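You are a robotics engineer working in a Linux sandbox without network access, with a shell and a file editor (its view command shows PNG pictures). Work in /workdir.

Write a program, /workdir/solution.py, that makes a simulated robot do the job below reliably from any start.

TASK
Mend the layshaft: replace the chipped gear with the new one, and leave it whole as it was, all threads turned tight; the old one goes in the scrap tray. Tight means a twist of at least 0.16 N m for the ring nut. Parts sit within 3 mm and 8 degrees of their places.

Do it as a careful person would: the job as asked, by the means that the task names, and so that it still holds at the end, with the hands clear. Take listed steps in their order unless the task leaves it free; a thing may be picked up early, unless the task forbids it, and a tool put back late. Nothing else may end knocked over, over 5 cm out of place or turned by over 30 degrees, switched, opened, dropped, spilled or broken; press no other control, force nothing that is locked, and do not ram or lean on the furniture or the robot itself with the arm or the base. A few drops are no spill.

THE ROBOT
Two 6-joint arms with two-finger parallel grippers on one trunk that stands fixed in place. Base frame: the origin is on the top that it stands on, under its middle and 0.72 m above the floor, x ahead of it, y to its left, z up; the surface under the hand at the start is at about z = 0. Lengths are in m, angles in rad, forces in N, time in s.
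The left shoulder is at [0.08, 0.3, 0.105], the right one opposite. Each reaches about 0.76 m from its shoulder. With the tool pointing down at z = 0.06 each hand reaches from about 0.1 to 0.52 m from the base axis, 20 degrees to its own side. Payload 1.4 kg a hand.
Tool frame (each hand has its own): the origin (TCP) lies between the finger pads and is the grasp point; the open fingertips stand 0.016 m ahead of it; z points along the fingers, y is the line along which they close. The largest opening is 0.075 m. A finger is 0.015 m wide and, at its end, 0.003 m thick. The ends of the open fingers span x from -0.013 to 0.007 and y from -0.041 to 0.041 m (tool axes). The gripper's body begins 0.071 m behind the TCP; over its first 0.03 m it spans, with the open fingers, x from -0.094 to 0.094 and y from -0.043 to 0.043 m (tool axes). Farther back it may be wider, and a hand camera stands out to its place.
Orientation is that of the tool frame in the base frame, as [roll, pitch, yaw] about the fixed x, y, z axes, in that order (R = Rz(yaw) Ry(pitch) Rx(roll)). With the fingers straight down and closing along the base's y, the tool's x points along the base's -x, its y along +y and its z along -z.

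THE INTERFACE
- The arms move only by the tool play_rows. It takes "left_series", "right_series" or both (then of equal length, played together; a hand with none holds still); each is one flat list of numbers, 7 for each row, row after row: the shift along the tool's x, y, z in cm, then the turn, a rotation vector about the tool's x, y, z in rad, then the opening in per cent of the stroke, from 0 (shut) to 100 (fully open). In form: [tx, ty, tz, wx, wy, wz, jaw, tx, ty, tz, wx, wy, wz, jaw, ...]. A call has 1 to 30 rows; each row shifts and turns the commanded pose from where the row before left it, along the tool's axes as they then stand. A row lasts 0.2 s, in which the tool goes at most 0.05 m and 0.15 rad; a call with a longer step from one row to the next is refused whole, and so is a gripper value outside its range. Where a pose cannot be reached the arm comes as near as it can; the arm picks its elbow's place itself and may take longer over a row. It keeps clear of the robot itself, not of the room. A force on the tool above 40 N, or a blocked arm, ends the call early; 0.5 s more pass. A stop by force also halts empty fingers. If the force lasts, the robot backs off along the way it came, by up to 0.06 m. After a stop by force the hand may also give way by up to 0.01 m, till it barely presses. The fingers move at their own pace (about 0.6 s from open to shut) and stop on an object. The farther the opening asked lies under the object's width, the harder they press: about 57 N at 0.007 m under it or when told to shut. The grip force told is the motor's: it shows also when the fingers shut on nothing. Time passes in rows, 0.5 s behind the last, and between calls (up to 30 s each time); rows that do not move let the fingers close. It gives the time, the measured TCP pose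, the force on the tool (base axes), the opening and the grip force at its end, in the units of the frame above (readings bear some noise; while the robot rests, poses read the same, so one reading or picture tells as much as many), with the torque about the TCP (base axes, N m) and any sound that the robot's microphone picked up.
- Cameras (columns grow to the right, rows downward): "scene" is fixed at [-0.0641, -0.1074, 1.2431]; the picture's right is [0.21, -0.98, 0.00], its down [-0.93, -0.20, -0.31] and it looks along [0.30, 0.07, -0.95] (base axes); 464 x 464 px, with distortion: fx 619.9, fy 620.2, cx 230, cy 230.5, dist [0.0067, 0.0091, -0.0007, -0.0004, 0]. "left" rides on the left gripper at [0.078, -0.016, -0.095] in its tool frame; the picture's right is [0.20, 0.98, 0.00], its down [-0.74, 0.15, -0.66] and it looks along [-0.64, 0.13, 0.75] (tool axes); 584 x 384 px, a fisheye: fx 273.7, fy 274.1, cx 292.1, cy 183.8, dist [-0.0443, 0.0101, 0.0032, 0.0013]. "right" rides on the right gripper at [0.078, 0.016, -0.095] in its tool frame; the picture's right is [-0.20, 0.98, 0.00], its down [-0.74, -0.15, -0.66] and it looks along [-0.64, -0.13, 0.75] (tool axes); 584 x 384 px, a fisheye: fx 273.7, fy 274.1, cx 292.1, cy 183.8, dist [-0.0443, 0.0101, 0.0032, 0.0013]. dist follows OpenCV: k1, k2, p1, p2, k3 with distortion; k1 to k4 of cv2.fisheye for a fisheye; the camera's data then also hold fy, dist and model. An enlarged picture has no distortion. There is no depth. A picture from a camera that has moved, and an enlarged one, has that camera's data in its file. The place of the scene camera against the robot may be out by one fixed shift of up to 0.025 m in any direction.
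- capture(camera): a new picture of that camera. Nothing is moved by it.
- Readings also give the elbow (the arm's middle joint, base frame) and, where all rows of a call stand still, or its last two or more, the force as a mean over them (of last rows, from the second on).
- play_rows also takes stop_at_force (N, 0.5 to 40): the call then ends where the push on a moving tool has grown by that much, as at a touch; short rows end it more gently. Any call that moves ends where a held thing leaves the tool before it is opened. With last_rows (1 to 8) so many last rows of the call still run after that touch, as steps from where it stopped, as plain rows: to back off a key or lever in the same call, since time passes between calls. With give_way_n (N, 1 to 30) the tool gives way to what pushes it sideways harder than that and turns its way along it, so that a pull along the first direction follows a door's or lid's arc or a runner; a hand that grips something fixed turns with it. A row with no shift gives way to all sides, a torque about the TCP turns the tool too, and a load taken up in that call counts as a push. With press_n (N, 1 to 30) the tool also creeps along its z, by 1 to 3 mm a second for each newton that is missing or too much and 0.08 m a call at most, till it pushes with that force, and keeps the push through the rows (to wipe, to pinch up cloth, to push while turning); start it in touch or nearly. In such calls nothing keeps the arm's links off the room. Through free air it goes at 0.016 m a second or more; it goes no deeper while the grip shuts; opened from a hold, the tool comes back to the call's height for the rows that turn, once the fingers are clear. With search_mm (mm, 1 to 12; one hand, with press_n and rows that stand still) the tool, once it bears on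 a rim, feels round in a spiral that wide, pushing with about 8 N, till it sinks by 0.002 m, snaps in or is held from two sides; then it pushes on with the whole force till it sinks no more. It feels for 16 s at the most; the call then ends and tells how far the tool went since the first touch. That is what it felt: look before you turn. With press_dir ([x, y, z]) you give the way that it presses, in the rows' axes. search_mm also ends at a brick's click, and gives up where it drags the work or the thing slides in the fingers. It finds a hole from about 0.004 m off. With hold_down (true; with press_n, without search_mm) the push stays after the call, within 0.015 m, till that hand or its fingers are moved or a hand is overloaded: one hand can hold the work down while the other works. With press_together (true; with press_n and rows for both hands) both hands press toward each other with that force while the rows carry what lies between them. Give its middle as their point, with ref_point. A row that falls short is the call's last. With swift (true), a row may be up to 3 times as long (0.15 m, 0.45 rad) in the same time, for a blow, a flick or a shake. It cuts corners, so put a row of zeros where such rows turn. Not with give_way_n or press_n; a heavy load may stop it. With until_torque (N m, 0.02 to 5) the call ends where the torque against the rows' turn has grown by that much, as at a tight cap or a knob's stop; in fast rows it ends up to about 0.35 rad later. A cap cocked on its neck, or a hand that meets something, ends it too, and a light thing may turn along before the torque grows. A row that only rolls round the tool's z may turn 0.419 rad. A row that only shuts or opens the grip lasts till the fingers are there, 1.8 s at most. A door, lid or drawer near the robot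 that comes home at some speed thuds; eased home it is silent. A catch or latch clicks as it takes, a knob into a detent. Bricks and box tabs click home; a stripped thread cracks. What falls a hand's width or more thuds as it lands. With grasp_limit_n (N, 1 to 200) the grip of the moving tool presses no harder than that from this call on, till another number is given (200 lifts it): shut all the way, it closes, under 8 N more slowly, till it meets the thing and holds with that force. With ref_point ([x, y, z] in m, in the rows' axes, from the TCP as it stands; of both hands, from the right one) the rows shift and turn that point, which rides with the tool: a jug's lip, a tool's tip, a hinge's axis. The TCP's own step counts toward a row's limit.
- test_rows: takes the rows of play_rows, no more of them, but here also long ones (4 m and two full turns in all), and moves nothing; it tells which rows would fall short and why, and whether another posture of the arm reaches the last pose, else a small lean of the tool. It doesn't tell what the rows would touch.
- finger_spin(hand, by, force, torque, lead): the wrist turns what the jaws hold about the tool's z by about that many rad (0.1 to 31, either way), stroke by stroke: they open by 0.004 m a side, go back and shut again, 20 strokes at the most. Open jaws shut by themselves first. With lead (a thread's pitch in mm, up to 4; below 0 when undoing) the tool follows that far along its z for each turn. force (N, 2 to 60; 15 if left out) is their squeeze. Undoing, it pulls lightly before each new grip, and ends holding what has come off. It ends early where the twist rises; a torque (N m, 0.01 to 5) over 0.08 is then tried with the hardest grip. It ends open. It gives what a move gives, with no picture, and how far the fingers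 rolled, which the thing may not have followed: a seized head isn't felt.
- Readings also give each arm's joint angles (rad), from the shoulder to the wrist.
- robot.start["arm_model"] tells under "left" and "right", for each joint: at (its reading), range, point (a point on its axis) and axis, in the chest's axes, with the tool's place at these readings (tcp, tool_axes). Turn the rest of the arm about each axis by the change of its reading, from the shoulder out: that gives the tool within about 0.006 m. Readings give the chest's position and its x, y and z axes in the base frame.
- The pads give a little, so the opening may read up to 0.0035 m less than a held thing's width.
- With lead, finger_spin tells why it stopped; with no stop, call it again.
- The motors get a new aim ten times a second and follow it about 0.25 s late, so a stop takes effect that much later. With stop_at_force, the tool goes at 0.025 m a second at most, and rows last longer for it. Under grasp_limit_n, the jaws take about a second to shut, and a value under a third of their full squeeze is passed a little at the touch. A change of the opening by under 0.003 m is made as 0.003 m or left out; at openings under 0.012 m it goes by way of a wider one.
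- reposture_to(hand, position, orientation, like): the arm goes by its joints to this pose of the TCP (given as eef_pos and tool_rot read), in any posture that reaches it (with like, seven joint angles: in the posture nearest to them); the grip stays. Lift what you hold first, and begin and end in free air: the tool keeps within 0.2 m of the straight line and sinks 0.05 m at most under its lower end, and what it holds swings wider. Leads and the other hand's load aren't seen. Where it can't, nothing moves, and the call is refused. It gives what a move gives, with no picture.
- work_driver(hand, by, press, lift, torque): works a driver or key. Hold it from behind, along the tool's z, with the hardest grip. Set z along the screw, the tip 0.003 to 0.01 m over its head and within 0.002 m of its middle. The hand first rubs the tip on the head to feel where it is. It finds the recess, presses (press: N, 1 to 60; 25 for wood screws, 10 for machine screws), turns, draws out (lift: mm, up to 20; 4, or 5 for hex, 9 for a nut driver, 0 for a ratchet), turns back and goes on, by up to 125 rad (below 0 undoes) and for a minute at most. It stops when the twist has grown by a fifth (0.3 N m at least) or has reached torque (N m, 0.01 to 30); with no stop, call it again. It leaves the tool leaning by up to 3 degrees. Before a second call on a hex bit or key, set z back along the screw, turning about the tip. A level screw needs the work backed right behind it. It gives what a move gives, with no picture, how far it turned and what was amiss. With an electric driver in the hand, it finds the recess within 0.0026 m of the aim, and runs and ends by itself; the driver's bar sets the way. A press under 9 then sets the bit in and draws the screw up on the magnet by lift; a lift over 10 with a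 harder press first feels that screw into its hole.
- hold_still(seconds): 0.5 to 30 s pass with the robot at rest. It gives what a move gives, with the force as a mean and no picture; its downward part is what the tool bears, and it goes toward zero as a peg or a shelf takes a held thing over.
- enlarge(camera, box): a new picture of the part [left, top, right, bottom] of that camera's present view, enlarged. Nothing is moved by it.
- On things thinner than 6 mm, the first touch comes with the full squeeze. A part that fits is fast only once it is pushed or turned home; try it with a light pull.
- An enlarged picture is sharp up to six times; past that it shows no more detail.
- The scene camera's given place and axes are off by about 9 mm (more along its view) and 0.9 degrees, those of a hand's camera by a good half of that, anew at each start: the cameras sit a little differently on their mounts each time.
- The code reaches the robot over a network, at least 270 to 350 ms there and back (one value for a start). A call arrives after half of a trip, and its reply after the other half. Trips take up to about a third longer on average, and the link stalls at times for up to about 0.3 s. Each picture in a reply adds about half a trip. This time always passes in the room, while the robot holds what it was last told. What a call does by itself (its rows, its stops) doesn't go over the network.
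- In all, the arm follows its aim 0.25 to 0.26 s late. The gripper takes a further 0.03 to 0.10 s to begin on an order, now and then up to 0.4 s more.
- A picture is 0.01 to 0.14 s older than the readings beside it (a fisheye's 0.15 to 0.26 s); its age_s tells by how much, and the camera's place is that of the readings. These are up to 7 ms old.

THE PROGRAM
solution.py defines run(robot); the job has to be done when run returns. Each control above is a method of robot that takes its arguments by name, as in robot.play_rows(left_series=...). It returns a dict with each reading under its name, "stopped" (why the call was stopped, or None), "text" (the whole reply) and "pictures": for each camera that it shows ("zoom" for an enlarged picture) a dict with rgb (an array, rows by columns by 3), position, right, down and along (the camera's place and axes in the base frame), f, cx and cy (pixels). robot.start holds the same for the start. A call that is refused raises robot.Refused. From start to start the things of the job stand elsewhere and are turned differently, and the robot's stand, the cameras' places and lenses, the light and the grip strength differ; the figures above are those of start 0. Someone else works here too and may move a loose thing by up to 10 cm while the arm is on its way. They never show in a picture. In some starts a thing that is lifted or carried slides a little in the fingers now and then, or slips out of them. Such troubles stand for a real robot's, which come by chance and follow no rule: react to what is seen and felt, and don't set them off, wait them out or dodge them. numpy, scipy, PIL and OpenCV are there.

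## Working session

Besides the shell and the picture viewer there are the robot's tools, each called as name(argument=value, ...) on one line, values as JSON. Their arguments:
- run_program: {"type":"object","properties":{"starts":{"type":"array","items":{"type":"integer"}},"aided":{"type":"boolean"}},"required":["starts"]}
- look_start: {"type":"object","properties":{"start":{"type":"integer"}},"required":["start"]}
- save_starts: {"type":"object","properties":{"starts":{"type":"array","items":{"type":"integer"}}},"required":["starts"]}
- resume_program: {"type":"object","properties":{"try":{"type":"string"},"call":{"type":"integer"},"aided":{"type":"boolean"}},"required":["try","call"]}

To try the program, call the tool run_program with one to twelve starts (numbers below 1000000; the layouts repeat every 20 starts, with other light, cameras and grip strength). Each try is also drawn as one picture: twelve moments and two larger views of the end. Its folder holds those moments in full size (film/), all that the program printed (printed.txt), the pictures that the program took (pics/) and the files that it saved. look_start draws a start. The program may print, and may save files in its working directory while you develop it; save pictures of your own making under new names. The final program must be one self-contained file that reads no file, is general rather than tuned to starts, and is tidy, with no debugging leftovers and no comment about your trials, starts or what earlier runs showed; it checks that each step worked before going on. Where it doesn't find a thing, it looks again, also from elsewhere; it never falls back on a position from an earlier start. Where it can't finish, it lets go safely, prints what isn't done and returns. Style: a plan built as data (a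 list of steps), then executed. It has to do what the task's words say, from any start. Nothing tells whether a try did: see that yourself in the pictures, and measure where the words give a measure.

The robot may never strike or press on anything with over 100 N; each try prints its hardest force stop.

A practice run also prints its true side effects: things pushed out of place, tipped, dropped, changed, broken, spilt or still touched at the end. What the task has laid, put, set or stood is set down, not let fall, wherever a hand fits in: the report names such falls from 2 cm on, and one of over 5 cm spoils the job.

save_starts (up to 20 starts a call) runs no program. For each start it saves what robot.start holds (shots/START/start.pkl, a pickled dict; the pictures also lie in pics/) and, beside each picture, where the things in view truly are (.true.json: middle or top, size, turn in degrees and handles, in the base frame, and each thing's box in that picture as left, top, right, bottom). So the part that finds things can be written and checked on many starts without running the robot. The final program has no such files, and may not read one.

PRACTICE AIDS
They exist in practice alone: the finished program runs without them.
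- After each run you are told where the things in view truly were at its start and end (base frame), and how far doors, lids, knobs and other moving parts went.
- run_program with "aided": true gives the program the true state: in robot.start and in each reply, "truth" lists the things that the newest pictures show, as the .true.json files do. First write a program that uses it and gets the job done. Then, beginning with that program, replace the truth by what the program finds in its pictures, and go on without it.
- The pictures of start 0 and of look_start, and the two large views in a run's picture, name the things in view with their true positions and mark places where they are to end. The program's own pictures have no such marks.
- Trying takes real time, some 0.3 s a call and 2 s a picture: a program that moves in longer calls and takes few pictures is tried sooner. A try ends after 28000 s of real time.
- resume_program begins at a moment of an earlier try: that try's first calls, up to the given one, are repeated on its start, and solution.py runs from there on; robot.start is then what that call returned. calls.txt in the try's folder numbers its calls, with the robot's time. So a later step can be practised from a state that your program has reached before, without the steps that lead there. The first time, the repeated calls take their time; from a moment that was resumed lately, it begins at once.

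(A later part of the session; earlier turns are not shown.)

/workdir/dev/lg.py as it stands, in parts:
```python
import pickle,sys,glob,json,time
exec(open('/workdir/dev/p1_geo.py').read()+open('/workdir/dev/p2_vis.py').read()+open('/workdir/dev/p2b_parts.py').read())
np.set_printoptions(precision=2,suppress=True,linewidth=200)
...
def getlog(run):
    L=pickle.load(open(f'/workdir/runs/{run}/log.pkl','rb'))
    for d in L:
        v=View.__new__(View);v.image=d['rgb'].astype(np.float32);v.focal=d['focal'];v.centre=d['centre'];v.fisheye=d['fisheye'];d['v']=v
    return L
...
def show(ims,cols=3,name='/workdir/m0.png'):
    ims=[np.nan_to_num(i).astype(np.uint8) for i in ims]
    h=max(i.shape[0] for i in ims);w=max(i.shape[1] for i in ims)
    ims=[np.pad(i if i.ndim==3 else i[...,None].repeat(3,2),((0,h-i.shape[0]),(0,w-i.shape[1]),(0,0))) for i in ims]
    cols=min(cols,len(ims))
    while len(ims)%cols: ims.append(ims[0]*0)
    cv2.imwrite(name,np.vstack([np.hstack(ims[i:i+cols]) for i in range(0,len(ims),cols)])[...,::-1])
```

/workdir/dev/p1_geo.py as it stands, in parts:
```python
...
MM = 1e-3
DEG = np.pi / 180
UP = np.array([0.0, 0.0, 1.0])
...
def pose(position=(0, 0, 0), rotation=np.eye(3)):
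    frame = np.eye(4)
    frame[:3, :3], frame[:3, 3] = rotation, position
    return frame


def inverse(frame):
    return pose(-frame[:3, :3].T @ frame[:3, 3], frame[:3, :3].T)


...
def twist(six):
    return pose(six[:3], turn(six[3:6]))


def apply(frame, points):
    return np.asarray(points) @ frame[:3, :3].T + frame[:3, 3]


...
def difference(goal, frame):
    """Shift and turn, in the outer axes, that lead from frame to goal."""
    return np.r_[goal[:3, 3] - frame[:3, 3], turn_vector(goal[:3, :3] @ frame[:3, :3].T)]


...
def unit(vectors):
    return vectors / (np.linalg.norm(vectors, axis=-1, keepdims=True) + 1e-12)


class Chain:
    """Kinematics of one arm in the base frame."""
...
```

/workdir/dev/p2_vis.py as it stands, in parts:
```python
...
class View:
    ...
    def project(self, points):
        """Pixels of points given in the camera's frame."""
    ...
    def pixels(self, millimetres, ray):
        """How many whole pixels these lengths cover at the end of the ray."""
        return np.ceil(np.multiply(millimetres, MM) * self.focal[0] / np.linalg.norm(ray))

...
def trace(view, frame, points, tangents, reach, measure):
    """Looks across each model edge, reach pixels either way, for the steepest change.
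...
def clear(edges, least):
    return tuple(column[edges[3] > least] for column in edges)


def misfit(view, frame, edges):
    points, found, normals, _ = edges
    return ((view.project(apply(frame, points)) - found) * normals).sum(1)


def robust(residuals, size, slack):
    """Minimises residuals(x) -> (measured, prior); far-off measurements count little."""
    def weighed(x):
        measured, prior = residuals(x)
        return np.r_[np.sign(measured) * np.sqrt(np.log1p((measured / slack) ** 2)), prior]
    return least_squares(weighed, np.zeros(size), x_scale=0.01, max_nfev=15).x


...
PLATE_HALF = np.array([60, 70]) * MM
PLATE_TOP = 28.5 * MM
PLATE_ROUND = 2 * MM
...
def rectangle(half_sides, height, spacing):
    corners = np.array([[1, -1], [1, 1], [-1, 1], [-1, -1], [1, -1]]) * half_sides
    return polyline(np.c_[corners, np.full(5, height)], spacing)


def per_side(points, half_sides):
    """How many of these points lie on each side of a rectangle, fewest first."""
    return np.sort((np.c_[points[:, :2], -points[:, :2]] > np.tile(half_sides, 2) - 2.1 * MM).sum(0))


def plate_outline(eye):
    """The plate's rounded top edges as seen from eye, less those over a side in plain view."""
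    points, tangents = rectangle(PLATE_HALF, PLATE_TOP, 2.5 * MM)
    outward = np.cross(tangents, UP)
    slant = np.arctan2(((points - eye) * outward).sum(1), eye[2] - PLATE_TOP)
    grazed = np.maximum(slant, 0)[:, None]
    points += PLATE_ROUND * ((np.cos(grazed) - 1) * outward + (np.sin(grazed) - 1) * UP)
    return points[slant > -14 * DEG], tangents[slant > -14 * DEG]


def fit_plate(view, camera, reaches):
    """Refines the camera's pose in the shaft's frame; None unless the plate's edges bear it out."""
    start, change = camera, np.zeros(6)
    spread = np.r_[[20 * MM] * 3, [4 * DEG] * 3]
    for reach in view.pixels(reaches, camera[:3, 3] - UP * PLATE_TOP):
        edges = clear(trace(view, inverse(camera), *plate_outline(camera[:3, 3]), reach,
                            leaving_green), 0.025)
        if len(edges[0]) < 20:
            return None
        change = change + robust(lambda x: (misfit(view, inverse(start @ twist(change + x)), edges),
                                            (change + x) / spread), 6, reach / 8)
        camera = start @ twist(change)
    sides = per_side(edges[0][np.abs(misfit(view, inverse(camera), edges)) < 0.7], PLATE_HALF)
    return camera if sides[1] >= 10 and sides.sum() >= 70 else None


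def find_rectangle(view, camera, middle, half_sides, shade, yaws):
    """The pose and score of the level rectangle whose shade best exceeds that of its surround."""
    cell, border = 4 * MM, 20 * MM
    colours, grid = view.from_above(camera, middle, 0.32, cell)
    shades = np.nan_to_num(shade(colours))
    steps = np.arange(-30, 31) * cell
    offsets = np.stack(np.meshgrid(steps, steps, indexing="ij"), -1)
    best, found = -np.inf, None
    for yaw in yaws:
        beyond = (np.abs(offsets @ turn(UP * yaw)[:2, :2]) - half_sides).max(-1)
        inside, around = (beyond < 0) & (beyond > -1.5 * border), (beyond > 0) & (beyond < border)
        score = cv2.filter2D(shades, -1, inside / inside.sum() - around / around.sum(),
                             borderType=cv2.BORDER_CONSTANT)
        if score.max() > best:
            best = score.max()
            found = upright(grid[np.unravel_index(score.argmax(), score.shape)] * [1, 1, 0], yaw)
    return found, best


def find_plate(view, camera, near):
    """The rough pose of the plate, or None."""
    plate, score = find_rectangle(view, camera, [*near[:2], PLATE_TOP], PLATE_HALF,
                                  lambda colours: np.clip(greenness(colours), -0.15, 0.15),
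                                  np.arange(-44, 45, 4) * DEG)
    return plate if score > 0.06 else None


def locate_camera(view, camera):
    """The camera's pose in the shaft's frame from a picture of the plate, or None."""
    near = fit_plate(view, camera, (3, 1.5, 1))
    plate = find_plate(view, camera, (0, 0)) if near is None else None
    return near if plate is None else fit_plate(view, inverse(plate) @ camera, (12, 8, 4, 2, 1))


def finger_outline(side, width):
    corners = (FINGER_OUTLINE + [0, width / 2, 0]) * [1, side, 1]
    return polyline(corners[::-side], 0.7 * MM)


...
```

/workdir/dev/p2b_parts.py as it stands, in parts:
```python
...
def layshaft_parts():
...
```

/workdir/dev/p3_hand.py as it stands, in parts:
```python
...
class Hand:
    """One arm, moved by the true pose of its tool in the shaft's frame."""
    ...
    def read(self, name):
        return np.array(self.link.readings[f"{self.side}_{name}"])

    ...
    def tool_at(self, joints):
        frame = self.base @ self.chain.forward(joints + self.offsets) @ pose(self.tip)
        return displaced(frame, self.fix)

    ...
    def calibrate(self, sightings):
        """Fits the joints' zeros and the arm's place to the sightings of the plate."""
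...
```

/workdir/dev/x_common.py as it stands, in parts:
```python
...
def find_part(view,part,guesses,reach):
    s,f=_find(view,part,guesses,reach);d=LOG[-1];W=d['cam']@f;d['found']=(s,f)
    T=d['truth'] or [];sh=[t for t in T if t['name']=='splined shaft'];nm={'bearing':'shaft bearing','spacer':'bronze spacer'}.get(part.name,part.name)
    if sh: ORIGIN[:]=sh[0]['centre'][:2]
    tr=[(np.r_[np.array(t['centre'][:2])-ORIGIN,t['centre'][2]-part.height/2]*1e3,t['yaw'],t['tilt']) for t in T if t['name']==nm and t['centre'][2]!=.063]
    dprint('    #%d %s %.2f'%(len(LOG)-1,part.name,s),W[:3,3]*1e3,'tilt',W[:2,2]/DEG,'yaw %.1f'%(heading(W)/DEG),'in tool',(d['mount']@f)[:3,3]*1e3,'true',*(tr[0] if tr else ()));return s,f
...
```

View /workdir/m0.png

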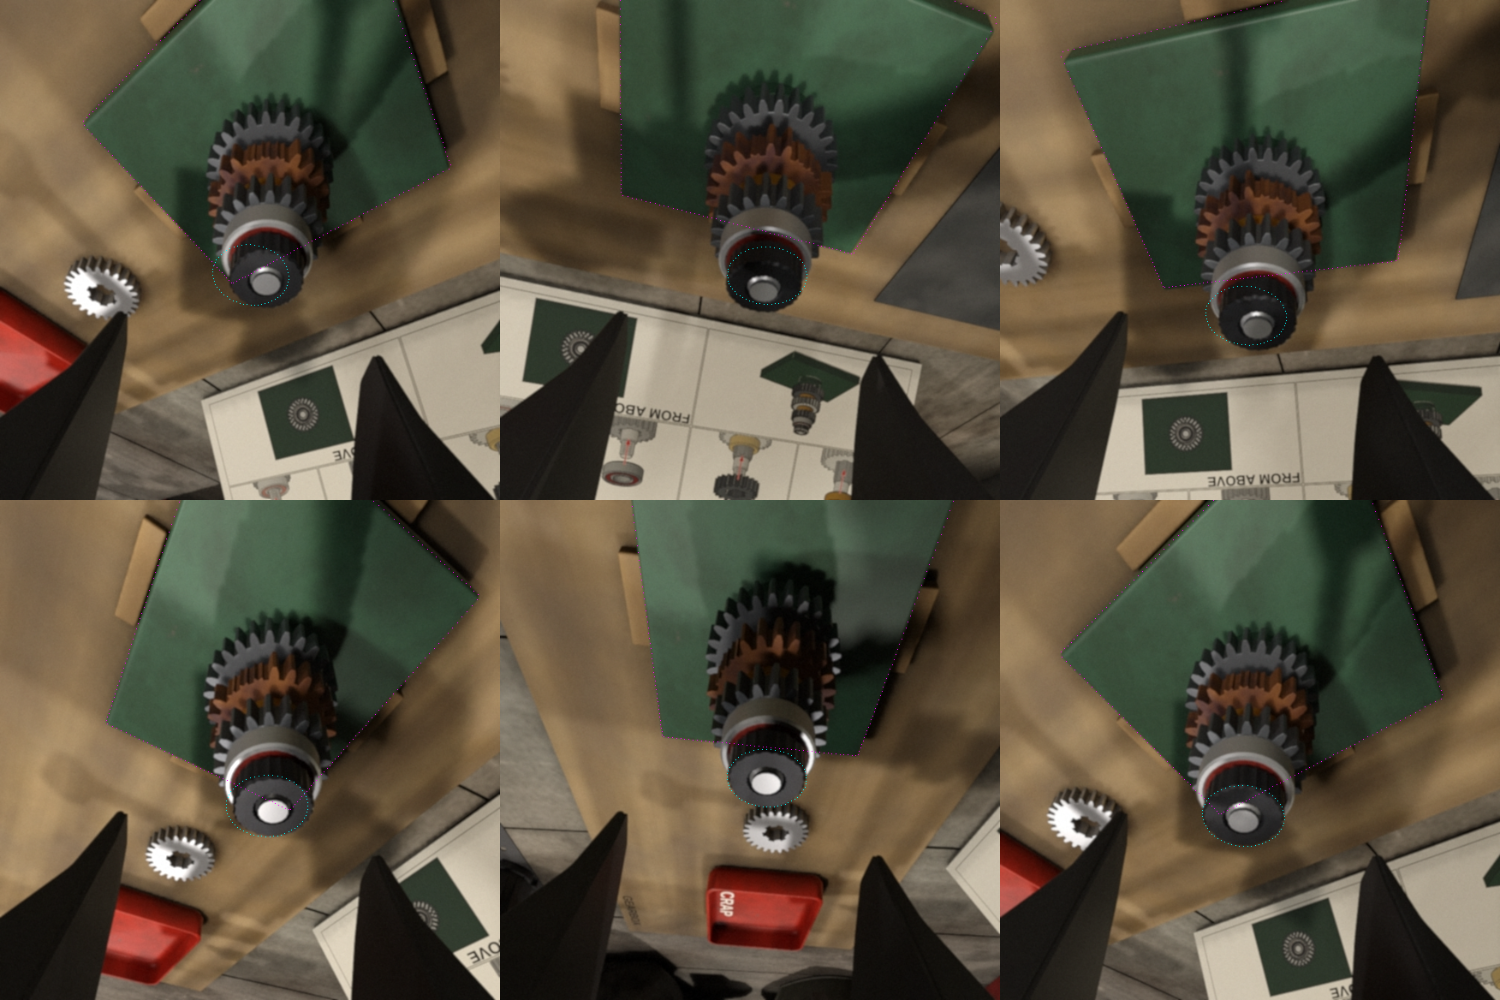

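```bash
cd /workdir; python3 - <<'E'
import re
s=open('dev/p2_vis.py').read()
old=s[s.index('def fit_plate'):s.index('def find_rectangle')]
new='''def fit_plate(view, camera, reaches):
    """Refines the camera's pose in the shaft's frame; gives how many edge points agree, and it."""
    start, change = camera, np.zeros(6)
    spread = np.r_[[20 * MM] * 3, [4 * DEG] * 3]
    for reach in view.pixels(reaches, camera[:3, 3] - UP * PLATE_TOP):
        edges = clear(trace(view, inverse(camera), *plate_outline(camera[:3, 3]), reach,
                            leaving_green), 0.025)
        if len(edges[0]) < 20:
            return 0, camera
        change = change + robust(lambda x: (misfit(view, inverse(start @ twist(change + x)), edges),
                                            (change + x) / spread), 6, reach / 8)
        camera = start @ twist(change)
    sides = per_side(edges[0][np.abs(misfit(view, inverse(camera), edges)) < 0.7], PLATE_HALF)
    return sides.sum() * (sides[1] >= 10), camera


'''
s=s.replace(old,new)
old=s[s.index('def locate_camera'):s.index('def finger_outline')]
new='''def locate_camera(view, camera):
    """The camera's pose in the shaft's frame from a picture of the plate, or None."""
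    plate = find_plate(view, camera, (0, 0))
    guesses = [camera] if plate is None else [camera, inverse(plate) @ camera]
    agreeing, camera = max((fit_plate(view, guess, reaches) for guess in guesses
                            for reaches in ((3, 3, 2, 1, 1), (12, 8, 4, 3, 2, 1))),
                           key=lambda fitted: fitted[0])
    return camera if agreeing >= 80 else None


'''
s=s.replace(old,new)
open('dev/p2_vis.py','w').write(s)
E
cat > dev/t13.py <<'E'
exec(open('/workdir/dev/lg.py').read())
nut=layshaft_parts()['ring nut']
for run in sorted(glob.glob('/workdir/runs/016_*')):
    L=getlog(run.split('/')[-1]);out=[]
    for k,d in enumerate(L):
        if 'fit' not in d: continue
        v=d['v'];t=time.time()
        plate=find_plate(v,d['cam'],(0,0))
        fits=[fit_plate(v,g,r) for g in [d['cam']]+([inverse(plate)@d['cam']] if plate is not None else []) for r in ((3,3,2,1,1),(12,8,4,3,2,1))]
        n,c=max(fits,key=lambda f:f[0])
        s,f=find_part(v,nut,[inverse(c)@pose(UP*nut.seat)],5*MM)
        e=((c@f)[:3,3]-UP*nut.seat)*1e3
        old=np.linalg.norm((inverse(c)@pose(UP*.12))[:3,3]-(inverse(d['fit'])@pose(UP*.12))[:3,3])*1e3
        if np.linalg.norm(e[:2])>0.9 or old>0.7 or n<100 or s<0.33: print(run[-8:],k,[f[0] for f in fits],'nut %.2f'%s,e,'old off %.1f'%old,v.image.shape[0])
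E
python3 dev/t13.py 2>&1 | sed 's/np.int64//g' | cut -c1-140
```

```text
6_start1 1 [0, (125), (125), (125)] nut 0.60 [-2.97 -4.55  6.62] old off 0.1 384
6_start1 2 [(163), (163), (163), (163)] nut 0.63 [ 0.67  0.63 -1.7 ] old off 0.0 584
6_start1 3 [(0), (180), (180), (180)] nut 0.55 [ 1.09 -0.37 -2.08] old off 0.0 584
6_start1 4 [(194), (194), (194), (194)] nut 0.64 [ 1.04  0.14 -1.79] old off 0.0 584
6_start1 5 [(143), (143), (143), (143)] nut 0.62 [ 0.62  0.93 -1.73] old off 0.0 584
6_start1 6 [(184), (185), (185), (185)] nut 0.66 [ 0.19  0.96 -1.76] old off 0.0 584
6_start1 7 [(0), (178), (178), (178)] nut 0.61 [ 1.14  0.3  -1.87] old off 0.0 584
6_start1 10 [(114), (113), (114), (114)] nut 0.61 [ 3.53  1.2  -2.09] old off 0.0 384
6_start1 13 [(118), (118), (118), (118)] nut 0.59 [ 3.37  2.45 -2.61] old off 0.0 584
6_start1 16 [(130), (130), (130), (130)] nut 0.63 [ 0.99 -1.1  -1.43] old off 0.0 584
6_start1 17 [(130), (130), (130), (130)] nut 0.64 [ 1.   -1.07 -1.36] old off 0.0 584
_start11 1 [(98), (98), (98), (98)] nut 0.71 [ 0.92 -0.86 -1.15] old off 0.1 384
_start11 2 [(129), (129), (129), (129)] nut 0.70 [ 0.68  0.86 -1.49] old off 0.0 584
_start11 3 [(117), (117), (0), (117)] nut 0.65 [ 1.22 -0.23 -1.26] old off 0.0 584
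_start11 5 [(152), (152), (152), (152)] nut 0.69 [ 0.77  1.13 -1.9 ] old off 0.0 584
_start11 10 [(0), (128), (128), (128)] nut 0.52 [-5.56  1.09  5.54] old off 0.1 384
_start11 13 [(180), (180), (180), (180)] nut 0.63 [ 1.31 -0.18 -1.81] old off 0.0 584
_start11 14 [(148), (148), (148), (148)] nut 0.54 [ 0.9  -0.89 -1.58] old off 0.0 584
_start12 1 [0, (127), (127), (127)] nut 0.69 [ 3.    2.1  -3.59] old off 0.0 384
_start12 2 [(132), (132), (132), (132)] nut 0.68 [ 0.59  0.77 -1.25] old off 0.0 584
_start12 3 [(115), (115), (0), (115)] nut 0.62 [ 1.2  -0.16 -1.18] old off 0.0 584
_start12 6 [(115), (115), (115), (115)] nut 0.72 [ 0.23  1.14 -1.04] old off 0.0 584
_start12 10 [(146), (146), (146), (146)] nut 0.63 [-2.84  3.46  4.37] old off 0.0 384
_start12 11 [(153), (152), (153), (152)] nut 0.59 [ 1.14 -0.9  -2.19] old off 0.0 584
_start12 13 [(174), (174), (174), (174)] nut 0.62 [ 1.12 -0.34 -1.59] old off 0.0 584
_start12 14 [(148), (148), (148), (148)] nut 0.60 [ 0.97 -0.51 -1.21] old off 0.0 584
_start12 15 [(134), (134), (134), (134)] nut 0.61 [ 0.13 -1.56 -1.6 ] old off 0.0 584
_start12 16 [(164), (164), (164), (164)] nut 0.58 [ 1.04 -0.57 -1.69] old off 0.0 584
_start12 17 [(152), (152), (152), (152)] nut 0.59 [ 1.19 -0.59 -1.83] old off 0.0 584
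_start13 1 [(0), (123), (123), (123)] nut 0.71 [ 0.64 -1.55 -0.07] old off 0.0 384
_start13 3 [(0), (134), (134), (134)] nut 0.67 [ 0.99 -0.09 -1.33] old off 0.1 584
_start13 7 [0, (142), (142), (142)] nut 0.67 [ 0.68  0.84 -1.44] old off 0.0 584
_start13 8 [(143), (142), (143), (142)] nut 0.66 [ 0.64  0.77 -1.31] old off 0.0 584
_start13 10 [(149), (149), (149), (149)] nut 0.61 [ 2.34 -0.24 -2.14] old off 0.0 384
_start13 14 [(0), (145), (145), (145)] nut 0.71 [ 1.1  -0.73 -1.31] old off 0.0 584
_start13 15 [(141), (141), (141), (141)] nut 0.64 [ 0.03 -1.45 -1.4 ] old off 0.2 584
_start15 1 [0, (116), (118), (116)] nut 0.70 [ 1.27 -0.74 -1.49] old off 0.0 384
_start15 4 [(116), (117), (177), (117)] nut 0.63 [ 0.6   0.31 -1.12] old off 3.5 584
_start15 10 [(0), (117), (113), (116)] nut 0.53 [-2.45  5.34  4.85] old off 0.0 384
_start15 11 [(100), (101), (110), (101)] nut 0.59 [ 0.38 -0.9  -1.47] old off 0.0 584
_start15 12 [(0), (119), (119), (119)] nut 0.65 [ 1.08  0.09 -1.28] old off 0.0 584
_start15 14 [(133), (132), (133), (133)] nut 0.71 [ 1.96 -0.67 -1.5 ] old off 0.0 584
_start15 15 [(113), (114), (0), (114)] nut 0.64 [ 0.05 -1.09 -1.21] old off 0.0 584
_start15 16 [(109), (97), (94), (97)] nut 0.59 [ 0.75 -0.4  -1.47] old off 2.9 584
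_start16 1 [0, (128), (127), (127)] nut 0.72 [ 3.71  2.83 -4.27] old off 0.2 384
_start16 3 [(0), (112), (0), (112)] nut 0.64 [ 1.08 -0.05 -1.03] old off 0.0 584
_start16 4 [(151), (151), (119), (151)] nut 0.67 [ 1.17  0.53 -1.44] old off 0.0 584
_start16 10 [(143), (143), (143), (143)] nut 0.66 [-3.47  2.48  4.17] old off 0.0 384
_start16 11 [(158), (158), (158), (158)] nut 0.62 [ 0.66 -0.86 -1.93] old off 0.0 584
_start16 13 [(180), (180), (180), (180)] nut 0.63 [ 1.24 -0.27 -1.91] old off 0.0 584
_start16 14 [(138), (138), (138), (138)] nut 0.60 [ 0.82 -0.56 -1.03] old off 0.0 584
_start16 17 [(163), (163), (163), (163)] nut 0.61 [ 0.99 -0.57 -1.77] old off 0.0 584
_start17 1 [0, (95), (95), (95)] nut 0.65 [-4.49 -7.52  7.73] old off 0.2 384
_start17 2 [(137), (137), (137), (137)] nut 0.70 [ 0.34  0.97 -1.42] old off 0.0 584
_start17 3 [(121), (121), (121), (121)] nut 0.69 [ 1.29 -0.29 -1.5 ] old off 0.0 584
_start17 10 [(133), (133), (133), (133)] nut 0.62 [ 2.31 -0.54 -3.31] old off 0.0 384
_start17 11 [(163), (164), (163), (163)] nut 0.61 [ 0.86 -0.28 -1.87] old off 0.0 584
_start17 13 [(190), (190), (190), (190)] nut 0.63 [ 1.11 -0.42 -1.81] old off 0.0 584
_start17 16 [0, (182), (182), (182)] nut 0.54 [ 1.33 -0.66 -2.13] old off 0.0 584
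_start17 17 [(183), (183), (183), (183)] nut 0.53 [ 1.17 -0.55 -2.02] old off 0.0 584
_start19 1 [0, (116), (116), (116)] nut 0.72 [ 0.75  1.01 -2.05] old off 0.1 384
_start19 2 [(146), (145), (146), (145)] nut 0.63 [ 0.73  0.84 -2.05] old off 0.0 584
_start19 7 [(146), (147), (146), (147)] nut 0.64 [ 0.86  0.63 -1.56] old off 0.0 584
_start19 10 [0, (131), (130), (131)] nut 0.63 [-0.88  3.27  2.1 ] old off 0.0 384
_start19 11 [(103), (99), (103), (99)] nut 0.66 [ 5.44  2.33 -2.09] old off 0.0 584
_start19 12 [(115), (115), (115), (115)] nut 0.65 [ 1.29  0.29 -1.44] old off 5.8 584
_start19 13 [(114), (114), (107), (114)] nut 0.65 [ 4.04  3.27 -2.27] old off 2.1 584
_start19 14 [(113), (113), (114), (113)] nut 0.67 [ 2.43 -0.26 -1.72] old off 0.0 584
_start19 15 [(112), (112), (0), (0)] nut 0.61 [ 0.03 -1.28 -1.22] old off 0.0 584
_start19 18 [0, (135), (135), (135)] nut 0.59 [ 3.25  0.16 -2.56] old off 0.0 384
_start19 19 [(122), (124), (122), (124)] nut 0.67 [ 0.74 -0.8  -1.27] old off 0.0 584
_start19 21 [(114), (114), (114), (114)] nut 0.66 [ 3.08  3.21 -1.9 ] old off 0.0 584
_start19 22 [(118), (118), (118), (118)] nut 0.68 [ 2.49 -0.14 -1.54] old off 0.0 584
_start19 23 [(114), (114), (0), (0)] nut 0.62 [ 0.04 -1.15 -1.12] old off 0.1 584
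_start19 24 [(123), (122), (123), (119)] nut 0.64 [ 0.84 -0.91 -1.63] old off 0.0 584
_start19 25 [(127), (127), (127), (127)] nut 0.65 [ 0.83 -0.91 -1.54] old off 0.0 584
6_start4 1 [(0), (0), (119), (119)] nut 0.71 [ 2.64  2.31 -4.39] old off 0.0 384
6_start4 6 [(119), (119), (0), (0)] nut 0.70 [ 0.01  1.08 -1.12] old off 0.0 584
6_start4 10 [(133), (133), (133), (133)] nut 0.60 [-2.37  1.59  2.05] old off 0.0 384
6_start4 11 [(151), (151), (151), (151)] nut 0.58 [ 0.74 -0.76 -1.6 ] old off 0.0 584
6_start4 14 [(145), (145), (145), (145)] nut 0.63 [ 1.11 -0.48 -0.89] old off 0.0 584
6_start4 15 [(140), (140), (140), (140)] nut 0.58 [-0.05 -1.01 -1.67] old off 0.0 584
6_start5 1 [(135), (134), (135), (134)] nut 0.62 [-4.37 -3.98  7.21] old off 0.1 384
6_start5 7 [0, (170), (170), (170)] nut 0.61 [ 0.93  0.12 -1.35] old off 0.0 584
6_start5 10 [0, (112), (115), (112)] nut 0.64 [ 4.04 -0.64 -3.3 ] old off 0.1 384
6_start5 11 [(104), (102), (120), (103)] nut 0.65 [ 0.62 -0.41 -0.57] old off 3.0 584
6_start5 12 [(106), (106), (0), (106)] nut 0.62 [ 1.17 -0.03 -1.04] old off 0.0 584
6_start5 13 [(120), (120), (128), (120)] nut 0.57 [ 0.29 -0.3  -0.48] old off 4.4 584
6_start5 14 [(112), (111), (112), (111)] nut 0.69 [ 1.41  0.11 -0.97] old off 0.0 584
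6_start5 15 [(109), (108), (0), (0)] nut 0.70 [-0.23 -1.09 -1.4 ] old off 0.0 584
6_start5 16 [(127), (127), (127), (127)] nut 0.71 [ 1.14 -0.98 -1.24] old off 0.0 584
6_start5 17 [(121), (121), (121), (121)] nut 0.70 [ 1.08 -0.85 -1.07] old off 0.0 584
6_start6 1 [0, (108), (108), (108)] nut 0.73 [ 0.91  0.65 -2.98] old off 0.1 384
6_start6 2 [(130), (130), (130), (130)] nut 0.71 [ 0.47  1.35 -2.04] old off 0.0 584
6_start6 7 [(139), (138), (139), (138)] nut 0.73 [ 0.87  1.34 -1.77] old off 0.0 584
6_start6 8 [(137), (137), (137), (137)] nut 0.73 [ 0.84  1.18 -1.81] old off 0.0 584
6_start6 10 [(146), (146), (146), (146)] nut 0.64 [ 3.79 -0.59 -3.88] old off 0.0 384
6_start6 11 [(157), (157), (157), (157)] nut 0.61 [ 0.62 -0.89 -1.59] old off 0.0 584
6_start6 13 [(187), (187), (187), (187)] nut 0.61 [ 1.31 -0.3  -1.92] old off 0.0 584
6_start6 14 [(142), (141), (142), (141)] nut 0.60 [ 1.3  -0.09 -1.2 ] old off 0.0 584
6_start6 15 [(134), (134), (134), (134)] nut 0.69 [ 0.05 -1.74 -1.65] old off 0.0 584
6_start9 1 [0, (122), (122), (122)] nut 0.70 [ 2.59  2.42 -3.53] old off 0.0 384
6_start9 3 [(0), (113), (0), (113)] nut 0.65 [ 1.04 -0.   -1.03] old off 0.0 584
6_start9 10 [(130), (131), (130), (131)] nut 0.64 [-4.03  4.23  5.63] old off 0.0 384
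6_start9 12 [(98), (165), (165), (165)] nut 0.65 [ 0.37  0.35 -0.82] old off 5.0 584
6_start9 14 [(146), (145), (147), (145)] nut 0.61 [ 1.21 -0.75 -1.18] old off 0.0 584
6_start9 15 [(140), (140), (140), (140)] nut 0.61 [ 0.1  -1.   -1.38] old off 0.0 584
6_start9 16 [0, (169), (169), (169)] nut 0.58 [ 1.21 -0.9  -2.18] old off 0.0 584
6_start9 17 [(170), (169), (170), (169)] nut 0.58 [ 1.08 -0.87 -2.02] old off 0.0 584
```

```bash
cd /workdir; cat > dev/t14.py <<'E'
exec(open('/workdir/dev/lg.py').read())
nut=layshaft_parts()['ring nut']
def outline(eye,lo,hi):
    points, tangents = rectangle(PLATE_HALF, PLATE_TOP, 2.5 * MM)
    outward = np.cross(tangents, UP)
    slant = np.arctan2(((points - eye) * outward).sum(1), eye[2] - PLATE_TOP)
    grazed = np.maximum(slant, 0)[:, None]
    points += PLATE_ROUND * ((np.cos(grazed) - 1) * outward + (np.sin(grazed) - 1) * UP)
    k=(slant>lo*DEG)&(slant<=hi*DEG)
    return points[k],tangents[k],slant[k]
def joint(v,camera,f):
    start,change=camera,np.zeros(6);spread=np.r_[[20*MM]*3,[4*DEG]*3]
    p=f[:3,3]+f[:3,2]*nut.height; px=v.project(p)
    for reach in v.pixels((4,3,2,1,1),camera[:3,3]-UP*PLATE_TOP):
        e=clear(trace(v,inverse(camera),*outline(camera[:3,3],0,90)[:2],reach,leaving_green),.025)
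        def res(x):
            c=inverse(start@twist(change+x));q=apply(c,UP*.125)
            return misfit(v,c,e),np.r_[(change+x)/spread,(v.project(q)-px)/.5,(np.linalg.norm(q)-np.linalg.norm(p)+.002)/.001]
        change=change+robust(res,6,reach/8);camera=start@twist(change)
    return camera
R=[]
for run in sorted(glob.glob('/workdir/runs/016_*')):
    L=getlog(run.split('/')[-1])
    for k,d in enumerate(L):
        if 'fit' not in d or d['v'].image.shape[0]<500: continue
        v=d['v'];c=d['fit']
        s,f=find_part(v,nut,[inverse(c)@pose(UP*nut.seat)],7*MM)
        c=joint(v,c,f)
        P,T,S=outline(c[:3,3],-40,90)
        e=trace(v,inverse(c),P,T,16,leaving_green);m=-misfit(v,inverse(c),e)*np.linalg.norm(c[:3,3]-P,axis=1)/v.focal[0]*1e3
        for sl in np.unique(np.round(S/DEG,3)):
            kk=(np.abs(S/DEG-sl)<.01)&(e[3]>.025)
            if kk.sum()>=8: R.append((int(run.split('start')[1]),k,sl,np.median(m[kk]),kk.sum()))
R=np.array(R);np.save('/tmp/R.npy',R)
im=np.full((500,1300,3),255,np.uint8)
for st,k,sl,m,n in R: cv2.putText(im,str(int(st)),(int((sl+25)*18),int(400-m*55)),0,.35,(0,0,0))
for sl in range(-25,46,5): cv2.putText(im,str(sl),(int((sl+25)*18),495),0,.5,(255,0,0))
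for m in range(-1,7): cv2.putText(im,str(m),(0,int(400-m*55)),0,.5,(255,0,0))
show([im])
E
python3 dev/t14.py
```

```text
(no output)
```

View /workdir/m0.png

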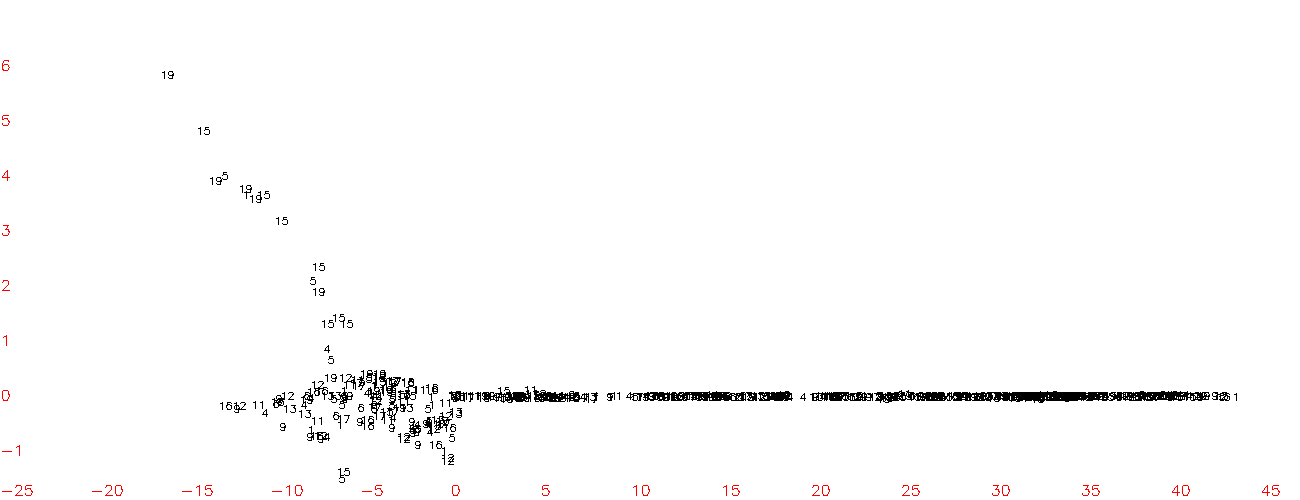

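```bash
cd /workdir; sed -i 's/return points\[slant > -14 \* DEG\], tangents\[slant > -14 \* DEG\]/return points[slant > -6 * DEG], tangents[slant > -6 * DEG]/' dev/p2_vis.py
cat > dev/t13.py <<'E'
exec(open('/workdir/dev/lg.py').read())
nut=layshaft_parts()['ring nut'];E=[]
for run in sorted(glob.glob('/workdir/runs/016_*')):
    L=getlog(run.split('/')[-1]);out=[]
    for k,d in enumerate(L):
        if 'fit' not in d: continue
        v=d['v'];t=time.time()
        plate=find_plate(v,d['cam'],(0,0))
        fits=[fit_plate(v,g,r) for g in [d['cam']]+([inverse(plate)@d['cam']] if plate is not None else []) for r in ((3,3,2,1,1),(12,8,4,3,2,1))]
        n,c=max(fits,key=lambda f:f[0])
        s,f=find_part(v,nut,[inverse(c)@pose(UP*nut.seat)],5*MM)
        e=((c@f)[:3,3]-UP*nut.seat)*1e3;ray=unit(UP*.12-c[:3,3]);al=e@ray;pe=np.linalg.norm(e-al*ray)
        if v.image.shape[0]>500: E.append((al,pe,n))
        if pe>0.8 or n<90 or (abs(al-1.7)>1.3 and v.image.shape[0]>500): print(run[-8:],k,[int(f[0]) for f in fits],'nut %.2f along %.1f across %.1f'%(s,al,pe),v.image.shape[0])
E=np.array(E);print(E.mean(0),E.std(0),E.max(0),E.min(0))
E
python3 dev/t13.py 2>&1 | cut -c1-140
```

```text
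6_start1 1 [0, 125, 125, 125] nut 0.60 along -8.3 across 2.2 384
6_start1 10 [91, 91, 91, 91] nut 0.61 along 1.4 across 0.9 384
6_start1 12 [111, 111, 0, 111] nut 0.60 along 0.0 across 0.3 584
_start11 1 [98, 98, 98, 98] nut 0.71 along 0.9 across 1.5 384
_start11 10 [0, 128, 128, 128] nut 0.52 along -7.4 across 2.9 384
_start12 1 [0, 0, 100, 100] nut 0.69 along 3.3 across 2.5 384
_start12 10 [119, 119, 119, 119] nut 0.64 along -1.4 across 1.6 384
_start12 11 [113, 114, 113, 114] nut 0.58 along 2.1 across 1.4 584
_start13 1 [0, 123, 123, 123] nut 0.71 along -0.5 across 1.6 384
_start13 10 [149, 149, 149, 149] nut 0.61 along 2.9 across 1.3 384
_start13 11 [154, 154, 154, 154] nut 0.68 along 0.1 across 0.4 584
_start13 16 [0, 161, 162, 161] nut 0.57 along -0.5 across 0.3 584
_start13 17 [162, 162, 162, 162] nut 0.57 along -0.6 across 0.3 584
_start15 1 [0, 116, 118, 116] nut 0.70 along 1.4 across 1.6 384
_start15 10 [0, 95, 95, 95] nut 0.53 along -10.7 across 5.2 384
_start15 11 [98, 99, 99, 99] nut 0.59 along 1.2 across 1.3 584
_start15 16 [92, 97, 92, 92] nut 0.50 along -4.9 across 3.0 584
_start15 17 [91, 91, 91, 91] nut 0.58 along 0.6 across 1.7 584
_start16 1 [0, 100, 100, 100] nut 0.72 along 5.0 across 2.1 384
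_start16 10 [120, 120, 120, 120] nut 0.66 along -7.4 across 2.7 384
_start17 1 [0, 95, 95, 95] nut 0.65 along -11.4 across 2.5 384
_start19 10 [0, 103, 103, 103] nut 0.63 along -8.1 across 4.6 384
_start19 11 [98, 98, 98, 98] nut 0.67 along 0.8 across 2.1 584
_start19 14 [113, 113, 113, 113] nut 0.67 along 2.3 across 2.0 584
_start19 18 [0, 105, 105, 105] nut 0.61 along -1.0 across 3.3 384
_start19 19 [101, 101, 101, 101] nut 0.67 along 0.9 across 1.8 584
_start19 22 [118, 118, 118, 118] nut 0.68 along 2.0 across 2.1 584
6_start4 1 [0, 0, 99, 99] nut 0.71 along 5.0 across 2.2 384
6_start4 10 [133, 133, 133, 133] nut 0.60 along -3.3 across 1.3 384
6_start5 1 [135, 134, 135, 134] nut 0.62 along -9.2 across 1.6 384
6_start5 10 [0, 93, 90, 90] nut 0.64 along 5.2 across 2.9 384
6_start5 11 [104, 102, 94, 94] nut 0.65 along 1.9 across 2.8 584
6_start5 14 [100, 101, 101, 101] nut 0.69 along 1.1 across 1.3 584
6_start6 1 [0, 108, 108, 108] nut 0.73 along 3.0 across 1.1 384
6_start6 2 [130, 130, 130, 130] nut 0.71 along 2.4 across 0.8 584
6_start6 4 [124, 124, 124, 124] nut 0.58 along -8.2 across 1.1 584
6_start6 10 [118, 118, 118, 118] nut 0.65 along 2.9 across 2.8 384
6_start6 11 [120, 120, 120, 120] nut 0.62 along 1.5 across 1.2 584
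6_start6 12 [123, 123, 123, 123] nut 0.65 along 0.3 across 0.3 584
6_start6 14 [142, 141, 142, 141] nut 0.60 along 1.4 across 1.1 584
6_start9 1 [0, 0, 98, 98] nut 0.70 along 3.4 across 2.6 384
6_start9 5 [111, 111, 111, 111] nut 0.73 along 0.7 across 0.8 584
6_start9 10 [0, 111, 111, 111] nut 0.68 along -1.2 across 3.5 384
[  1.36   0.38 136.05] [ 1.04  0.46 21.22] [  2.59   3.01 196.  ] [-8.25  0.02 91.  ]
```

```bash
cd /workdir; python3 - <<'E'
s=open('dev/p2_vis.py').read()
old=s[s.index('def fit_plate'):s.index('def find_rectangle')]
new='''def fit_plate(view, camera, reaches, hints=lambda camera: []):
    """Refines the camera's pose in the shaft's frame; gives how many edge points agree, and it.

    hints gives the misfits of a camera pose to whatever else is known.
    """
    start, change = camera, np.zeros(6)
    spread = np.r_[[20 * MM] * 3, [4 * DEG] * 3]
    for reach in view.pixels(reaches, camera[:3, 3] - UP * PLATE_TOP):
        edges = clear(trace(view, inverse(camera), *plate_outline(camera[:3, 3]), reach,
                            leaving_green), 0.025)
        if len(edges[0]) < 20:
            return 0, camera

        def residuals(x):
            moved = start @ twist(change + x)
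            return misfit(view, inverse(moved), edges), np.r_[(change + x) / spread, hints(moved)]
        change = change + robust(residuals, 6, reach / 8)
        camera = start @ twist(change)
    sides = per_side(edges[0][np.abs(misfit(view, inverse(camera), edges)) < 0.7], PLATE_HALF)
    return sides.sum() * (sides[1] >= 10), camera


'''
s=s.replace(old,new)
open('dev/p2_vis.py','w').write(s)
E
cat > dev/t15.py <<'E'
exec(open('/workdir/dev/lg.py').read());exec(open('/workdir/dev/p3_hand.py').read())
nut=layshaft_parts()['ring nut'];E=[]
def hand_of(run,side):
    st=pickle.load(open(f'/workdir/runs/{run}/state.pkl','rb'));v=pickle.loads(st[max(st)])['hands'][side]
    h=Hand.__new__(Hand);h.__dict__.update(v);h.chain=Chain.__new__(Chain);h.chain.__dict__.update(v['chain']);return h
def anchored(v,c,w=0.05):
    s,f=find_part(v,nut,[inverse(c)@pose(UP*nut.seat)],8*MM)
    top=apply(f,UP*nut.height);ray=unit(top);top=top-ray*1.3*MM
    def hints(cam):
        gap=apply(inverse(cam),UP*(nut.seat+nut.height))-top
        return np.r_[np.cross(gap,ray)/(w*MM),gap@ray/(w*4*MM)]
    return fit_plate(v,c,(4,2,1,1),hints)
rows=[]
for run in sorted(glob.glob('/workdir/runs/016_*')):
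    run=run.split('/')[-1];L=getlog(run)
    for side in('right','left'):
        D=[d for d in L if d['side']==side and 'fit' in d and d['v'].image.shape[0]>500][-7:]
        A=[anchored(d['v'],d['fit']) for d in D];h=hand_of(run,side)
        S=[(d['q'],a[1]) for d,a in zip(D,A)][:6]
        b0=h.base.copy();r=h.calibrate(S)
        out=[]
        for k in range(6):
            h.base=b0.copy();h.calibrate(S[:k]+S[k+1:]);d=D[k];c0=h.tool_at(d['q'])@h.mount
            res=[c0,locate_camera(d['v'],c0)]
            if res[1] is None: res[1]=c0
            for sp in (0.3,0.15,0.07):
                res.append(fit_plate(d['v'],res[1],(2,2,1),lambda c:difference(c@inverse(h.mount),c0@inverse(h.mount))/(np.r_[[MM]*3,[.35*DEG]*3]*sp))[1])
            out.append([np.linalg.norm((apply(A[k][1]@inverse(c),UP*.125)-UP*.125)[:2])*1e3 for c in res])
        rows+=out
        print(run[4:],side,'calib %.2f'%r,[int(a[0]) for a in A],np.max(out,0))
rows=np.array(rows);print(np.sqrt((rows**2).mean(0)),np.percentile(rows,95,0),rows.max(0))
E
python3 dev/t15.py
```

```text
start1 right calib 0.68 [164, 180, 136, 143, 185, 177, 171] [1.66 0.36 0.6  0.73 1.14]
start1 left calib 0.74 [97, 111, 120, 122, 111, 130, 130] [1.44 0.55 0.67 0.89 1.27]
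start11 right calib 0.72 [129, 117, 124, 122, 119, 137, 141] [1.66 0.49 0.59 0.69 1.19]
start11 left calib 0.71 [156, 136, 176, 149, 177, 171, 167] [1.65 0.35 0.46 0.64 1.34]
start12 right calib 0.85 [132, 115, 122, 117, 115, 138, 137] [1.47 0.8  0.79 1.   0.94]
start12 left calib 0.74 [113, 124, 134, 140, 136, 163, 151] [2.24 1.49 0.68 0.86 1.99]
start13 right calib 0.51 [136, 127, 123, 132, 128, 142, 143] [1.46 0.23 0.31 0.5  0.68]
start13 left calib 0.71 [156, 128, 135, 150, 141, 164, 165] [1.98 0.62 0.59 0.88 1.74]
start15 right calib 0.72 [152, 129, 134, 165, 135, 148, 145] [1.66 0.34 0.81 1.08 1.31]
start15 left calib 2.56 [101, 119, 126, 101, 113, 0, 93] [6.23 6.54 6.25 6.29 6.33]
start16 right calib 0.80 [133, 112, 123, 120, 119, 131, 132] [2.   0.75 0.66 0.89 1.72]
start16 left calib 0.66 [156, 131, 135, 137, 157, 166, 166] [1.29 0.58 0.42 0.57 1.12]
start17 right calib 0.78 [136, 121, 125, 127, 122, 146, 148] [2.3  0.58 0.87 1.24 2.04]
start17 left calib 0.71 [163, 180, 190, 165, 196, 182, 183] [1.84 0.48 0.5  0.74 1.16]
start19 right calib 0.68 [146, 125, 130, 158, 137, 144, 148] [1.81 0.37 0.35 0.54 1.77]
start19 left calib 0.74 [101, 117, 123, 101, 111, 123, 127] [1.95 2.27 0.92 1.15 1.68]
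start4 right calib 0.72 [133, 116, 120, 126, 119, 135, 136] [1.66 0.47 0.49 0.57 1.7 ]
start4 left calib 0.73 [152, 128, 133, 141, 128, 161, 158] [1.9  0.71 0.34 0.42 1.49]
start5 right calib 0.64 [163, 135, 135, 179, 143, 171, 170] [1.57 0.45 0.44 0.57 0.95]
start5 left calib 0.87 [94, 106, 119, 97, 106, 127, 122] [2.01 1.45 0.74 0.96 1.57]
start6 right calib 0.82 [127, 121, 124, 127, 124, 132, 136] [1.93 0.84 0.71 0.77 1.54]
start6 left calib 0.59 [115, 123, 132, 135, 134, 155, 155] [1.64 1.18 0.27 0.34 0.94]
start9 right calib 0.56 [129, 113, 120, 113, 116, 135, 135] [1.3  1.04 0.54 0.57 0.77]
start9 left calib 0.87 [147, 0, 133, 139, 135, 117, 119] [1.59 2.53 2.35 2.3  1.79]
[1.3  0.75 0.67 0.75 1.02] [1.98 1.16 0.76 1.   1.72] [6.23 6.54 6.25 6.29 6.33]
```

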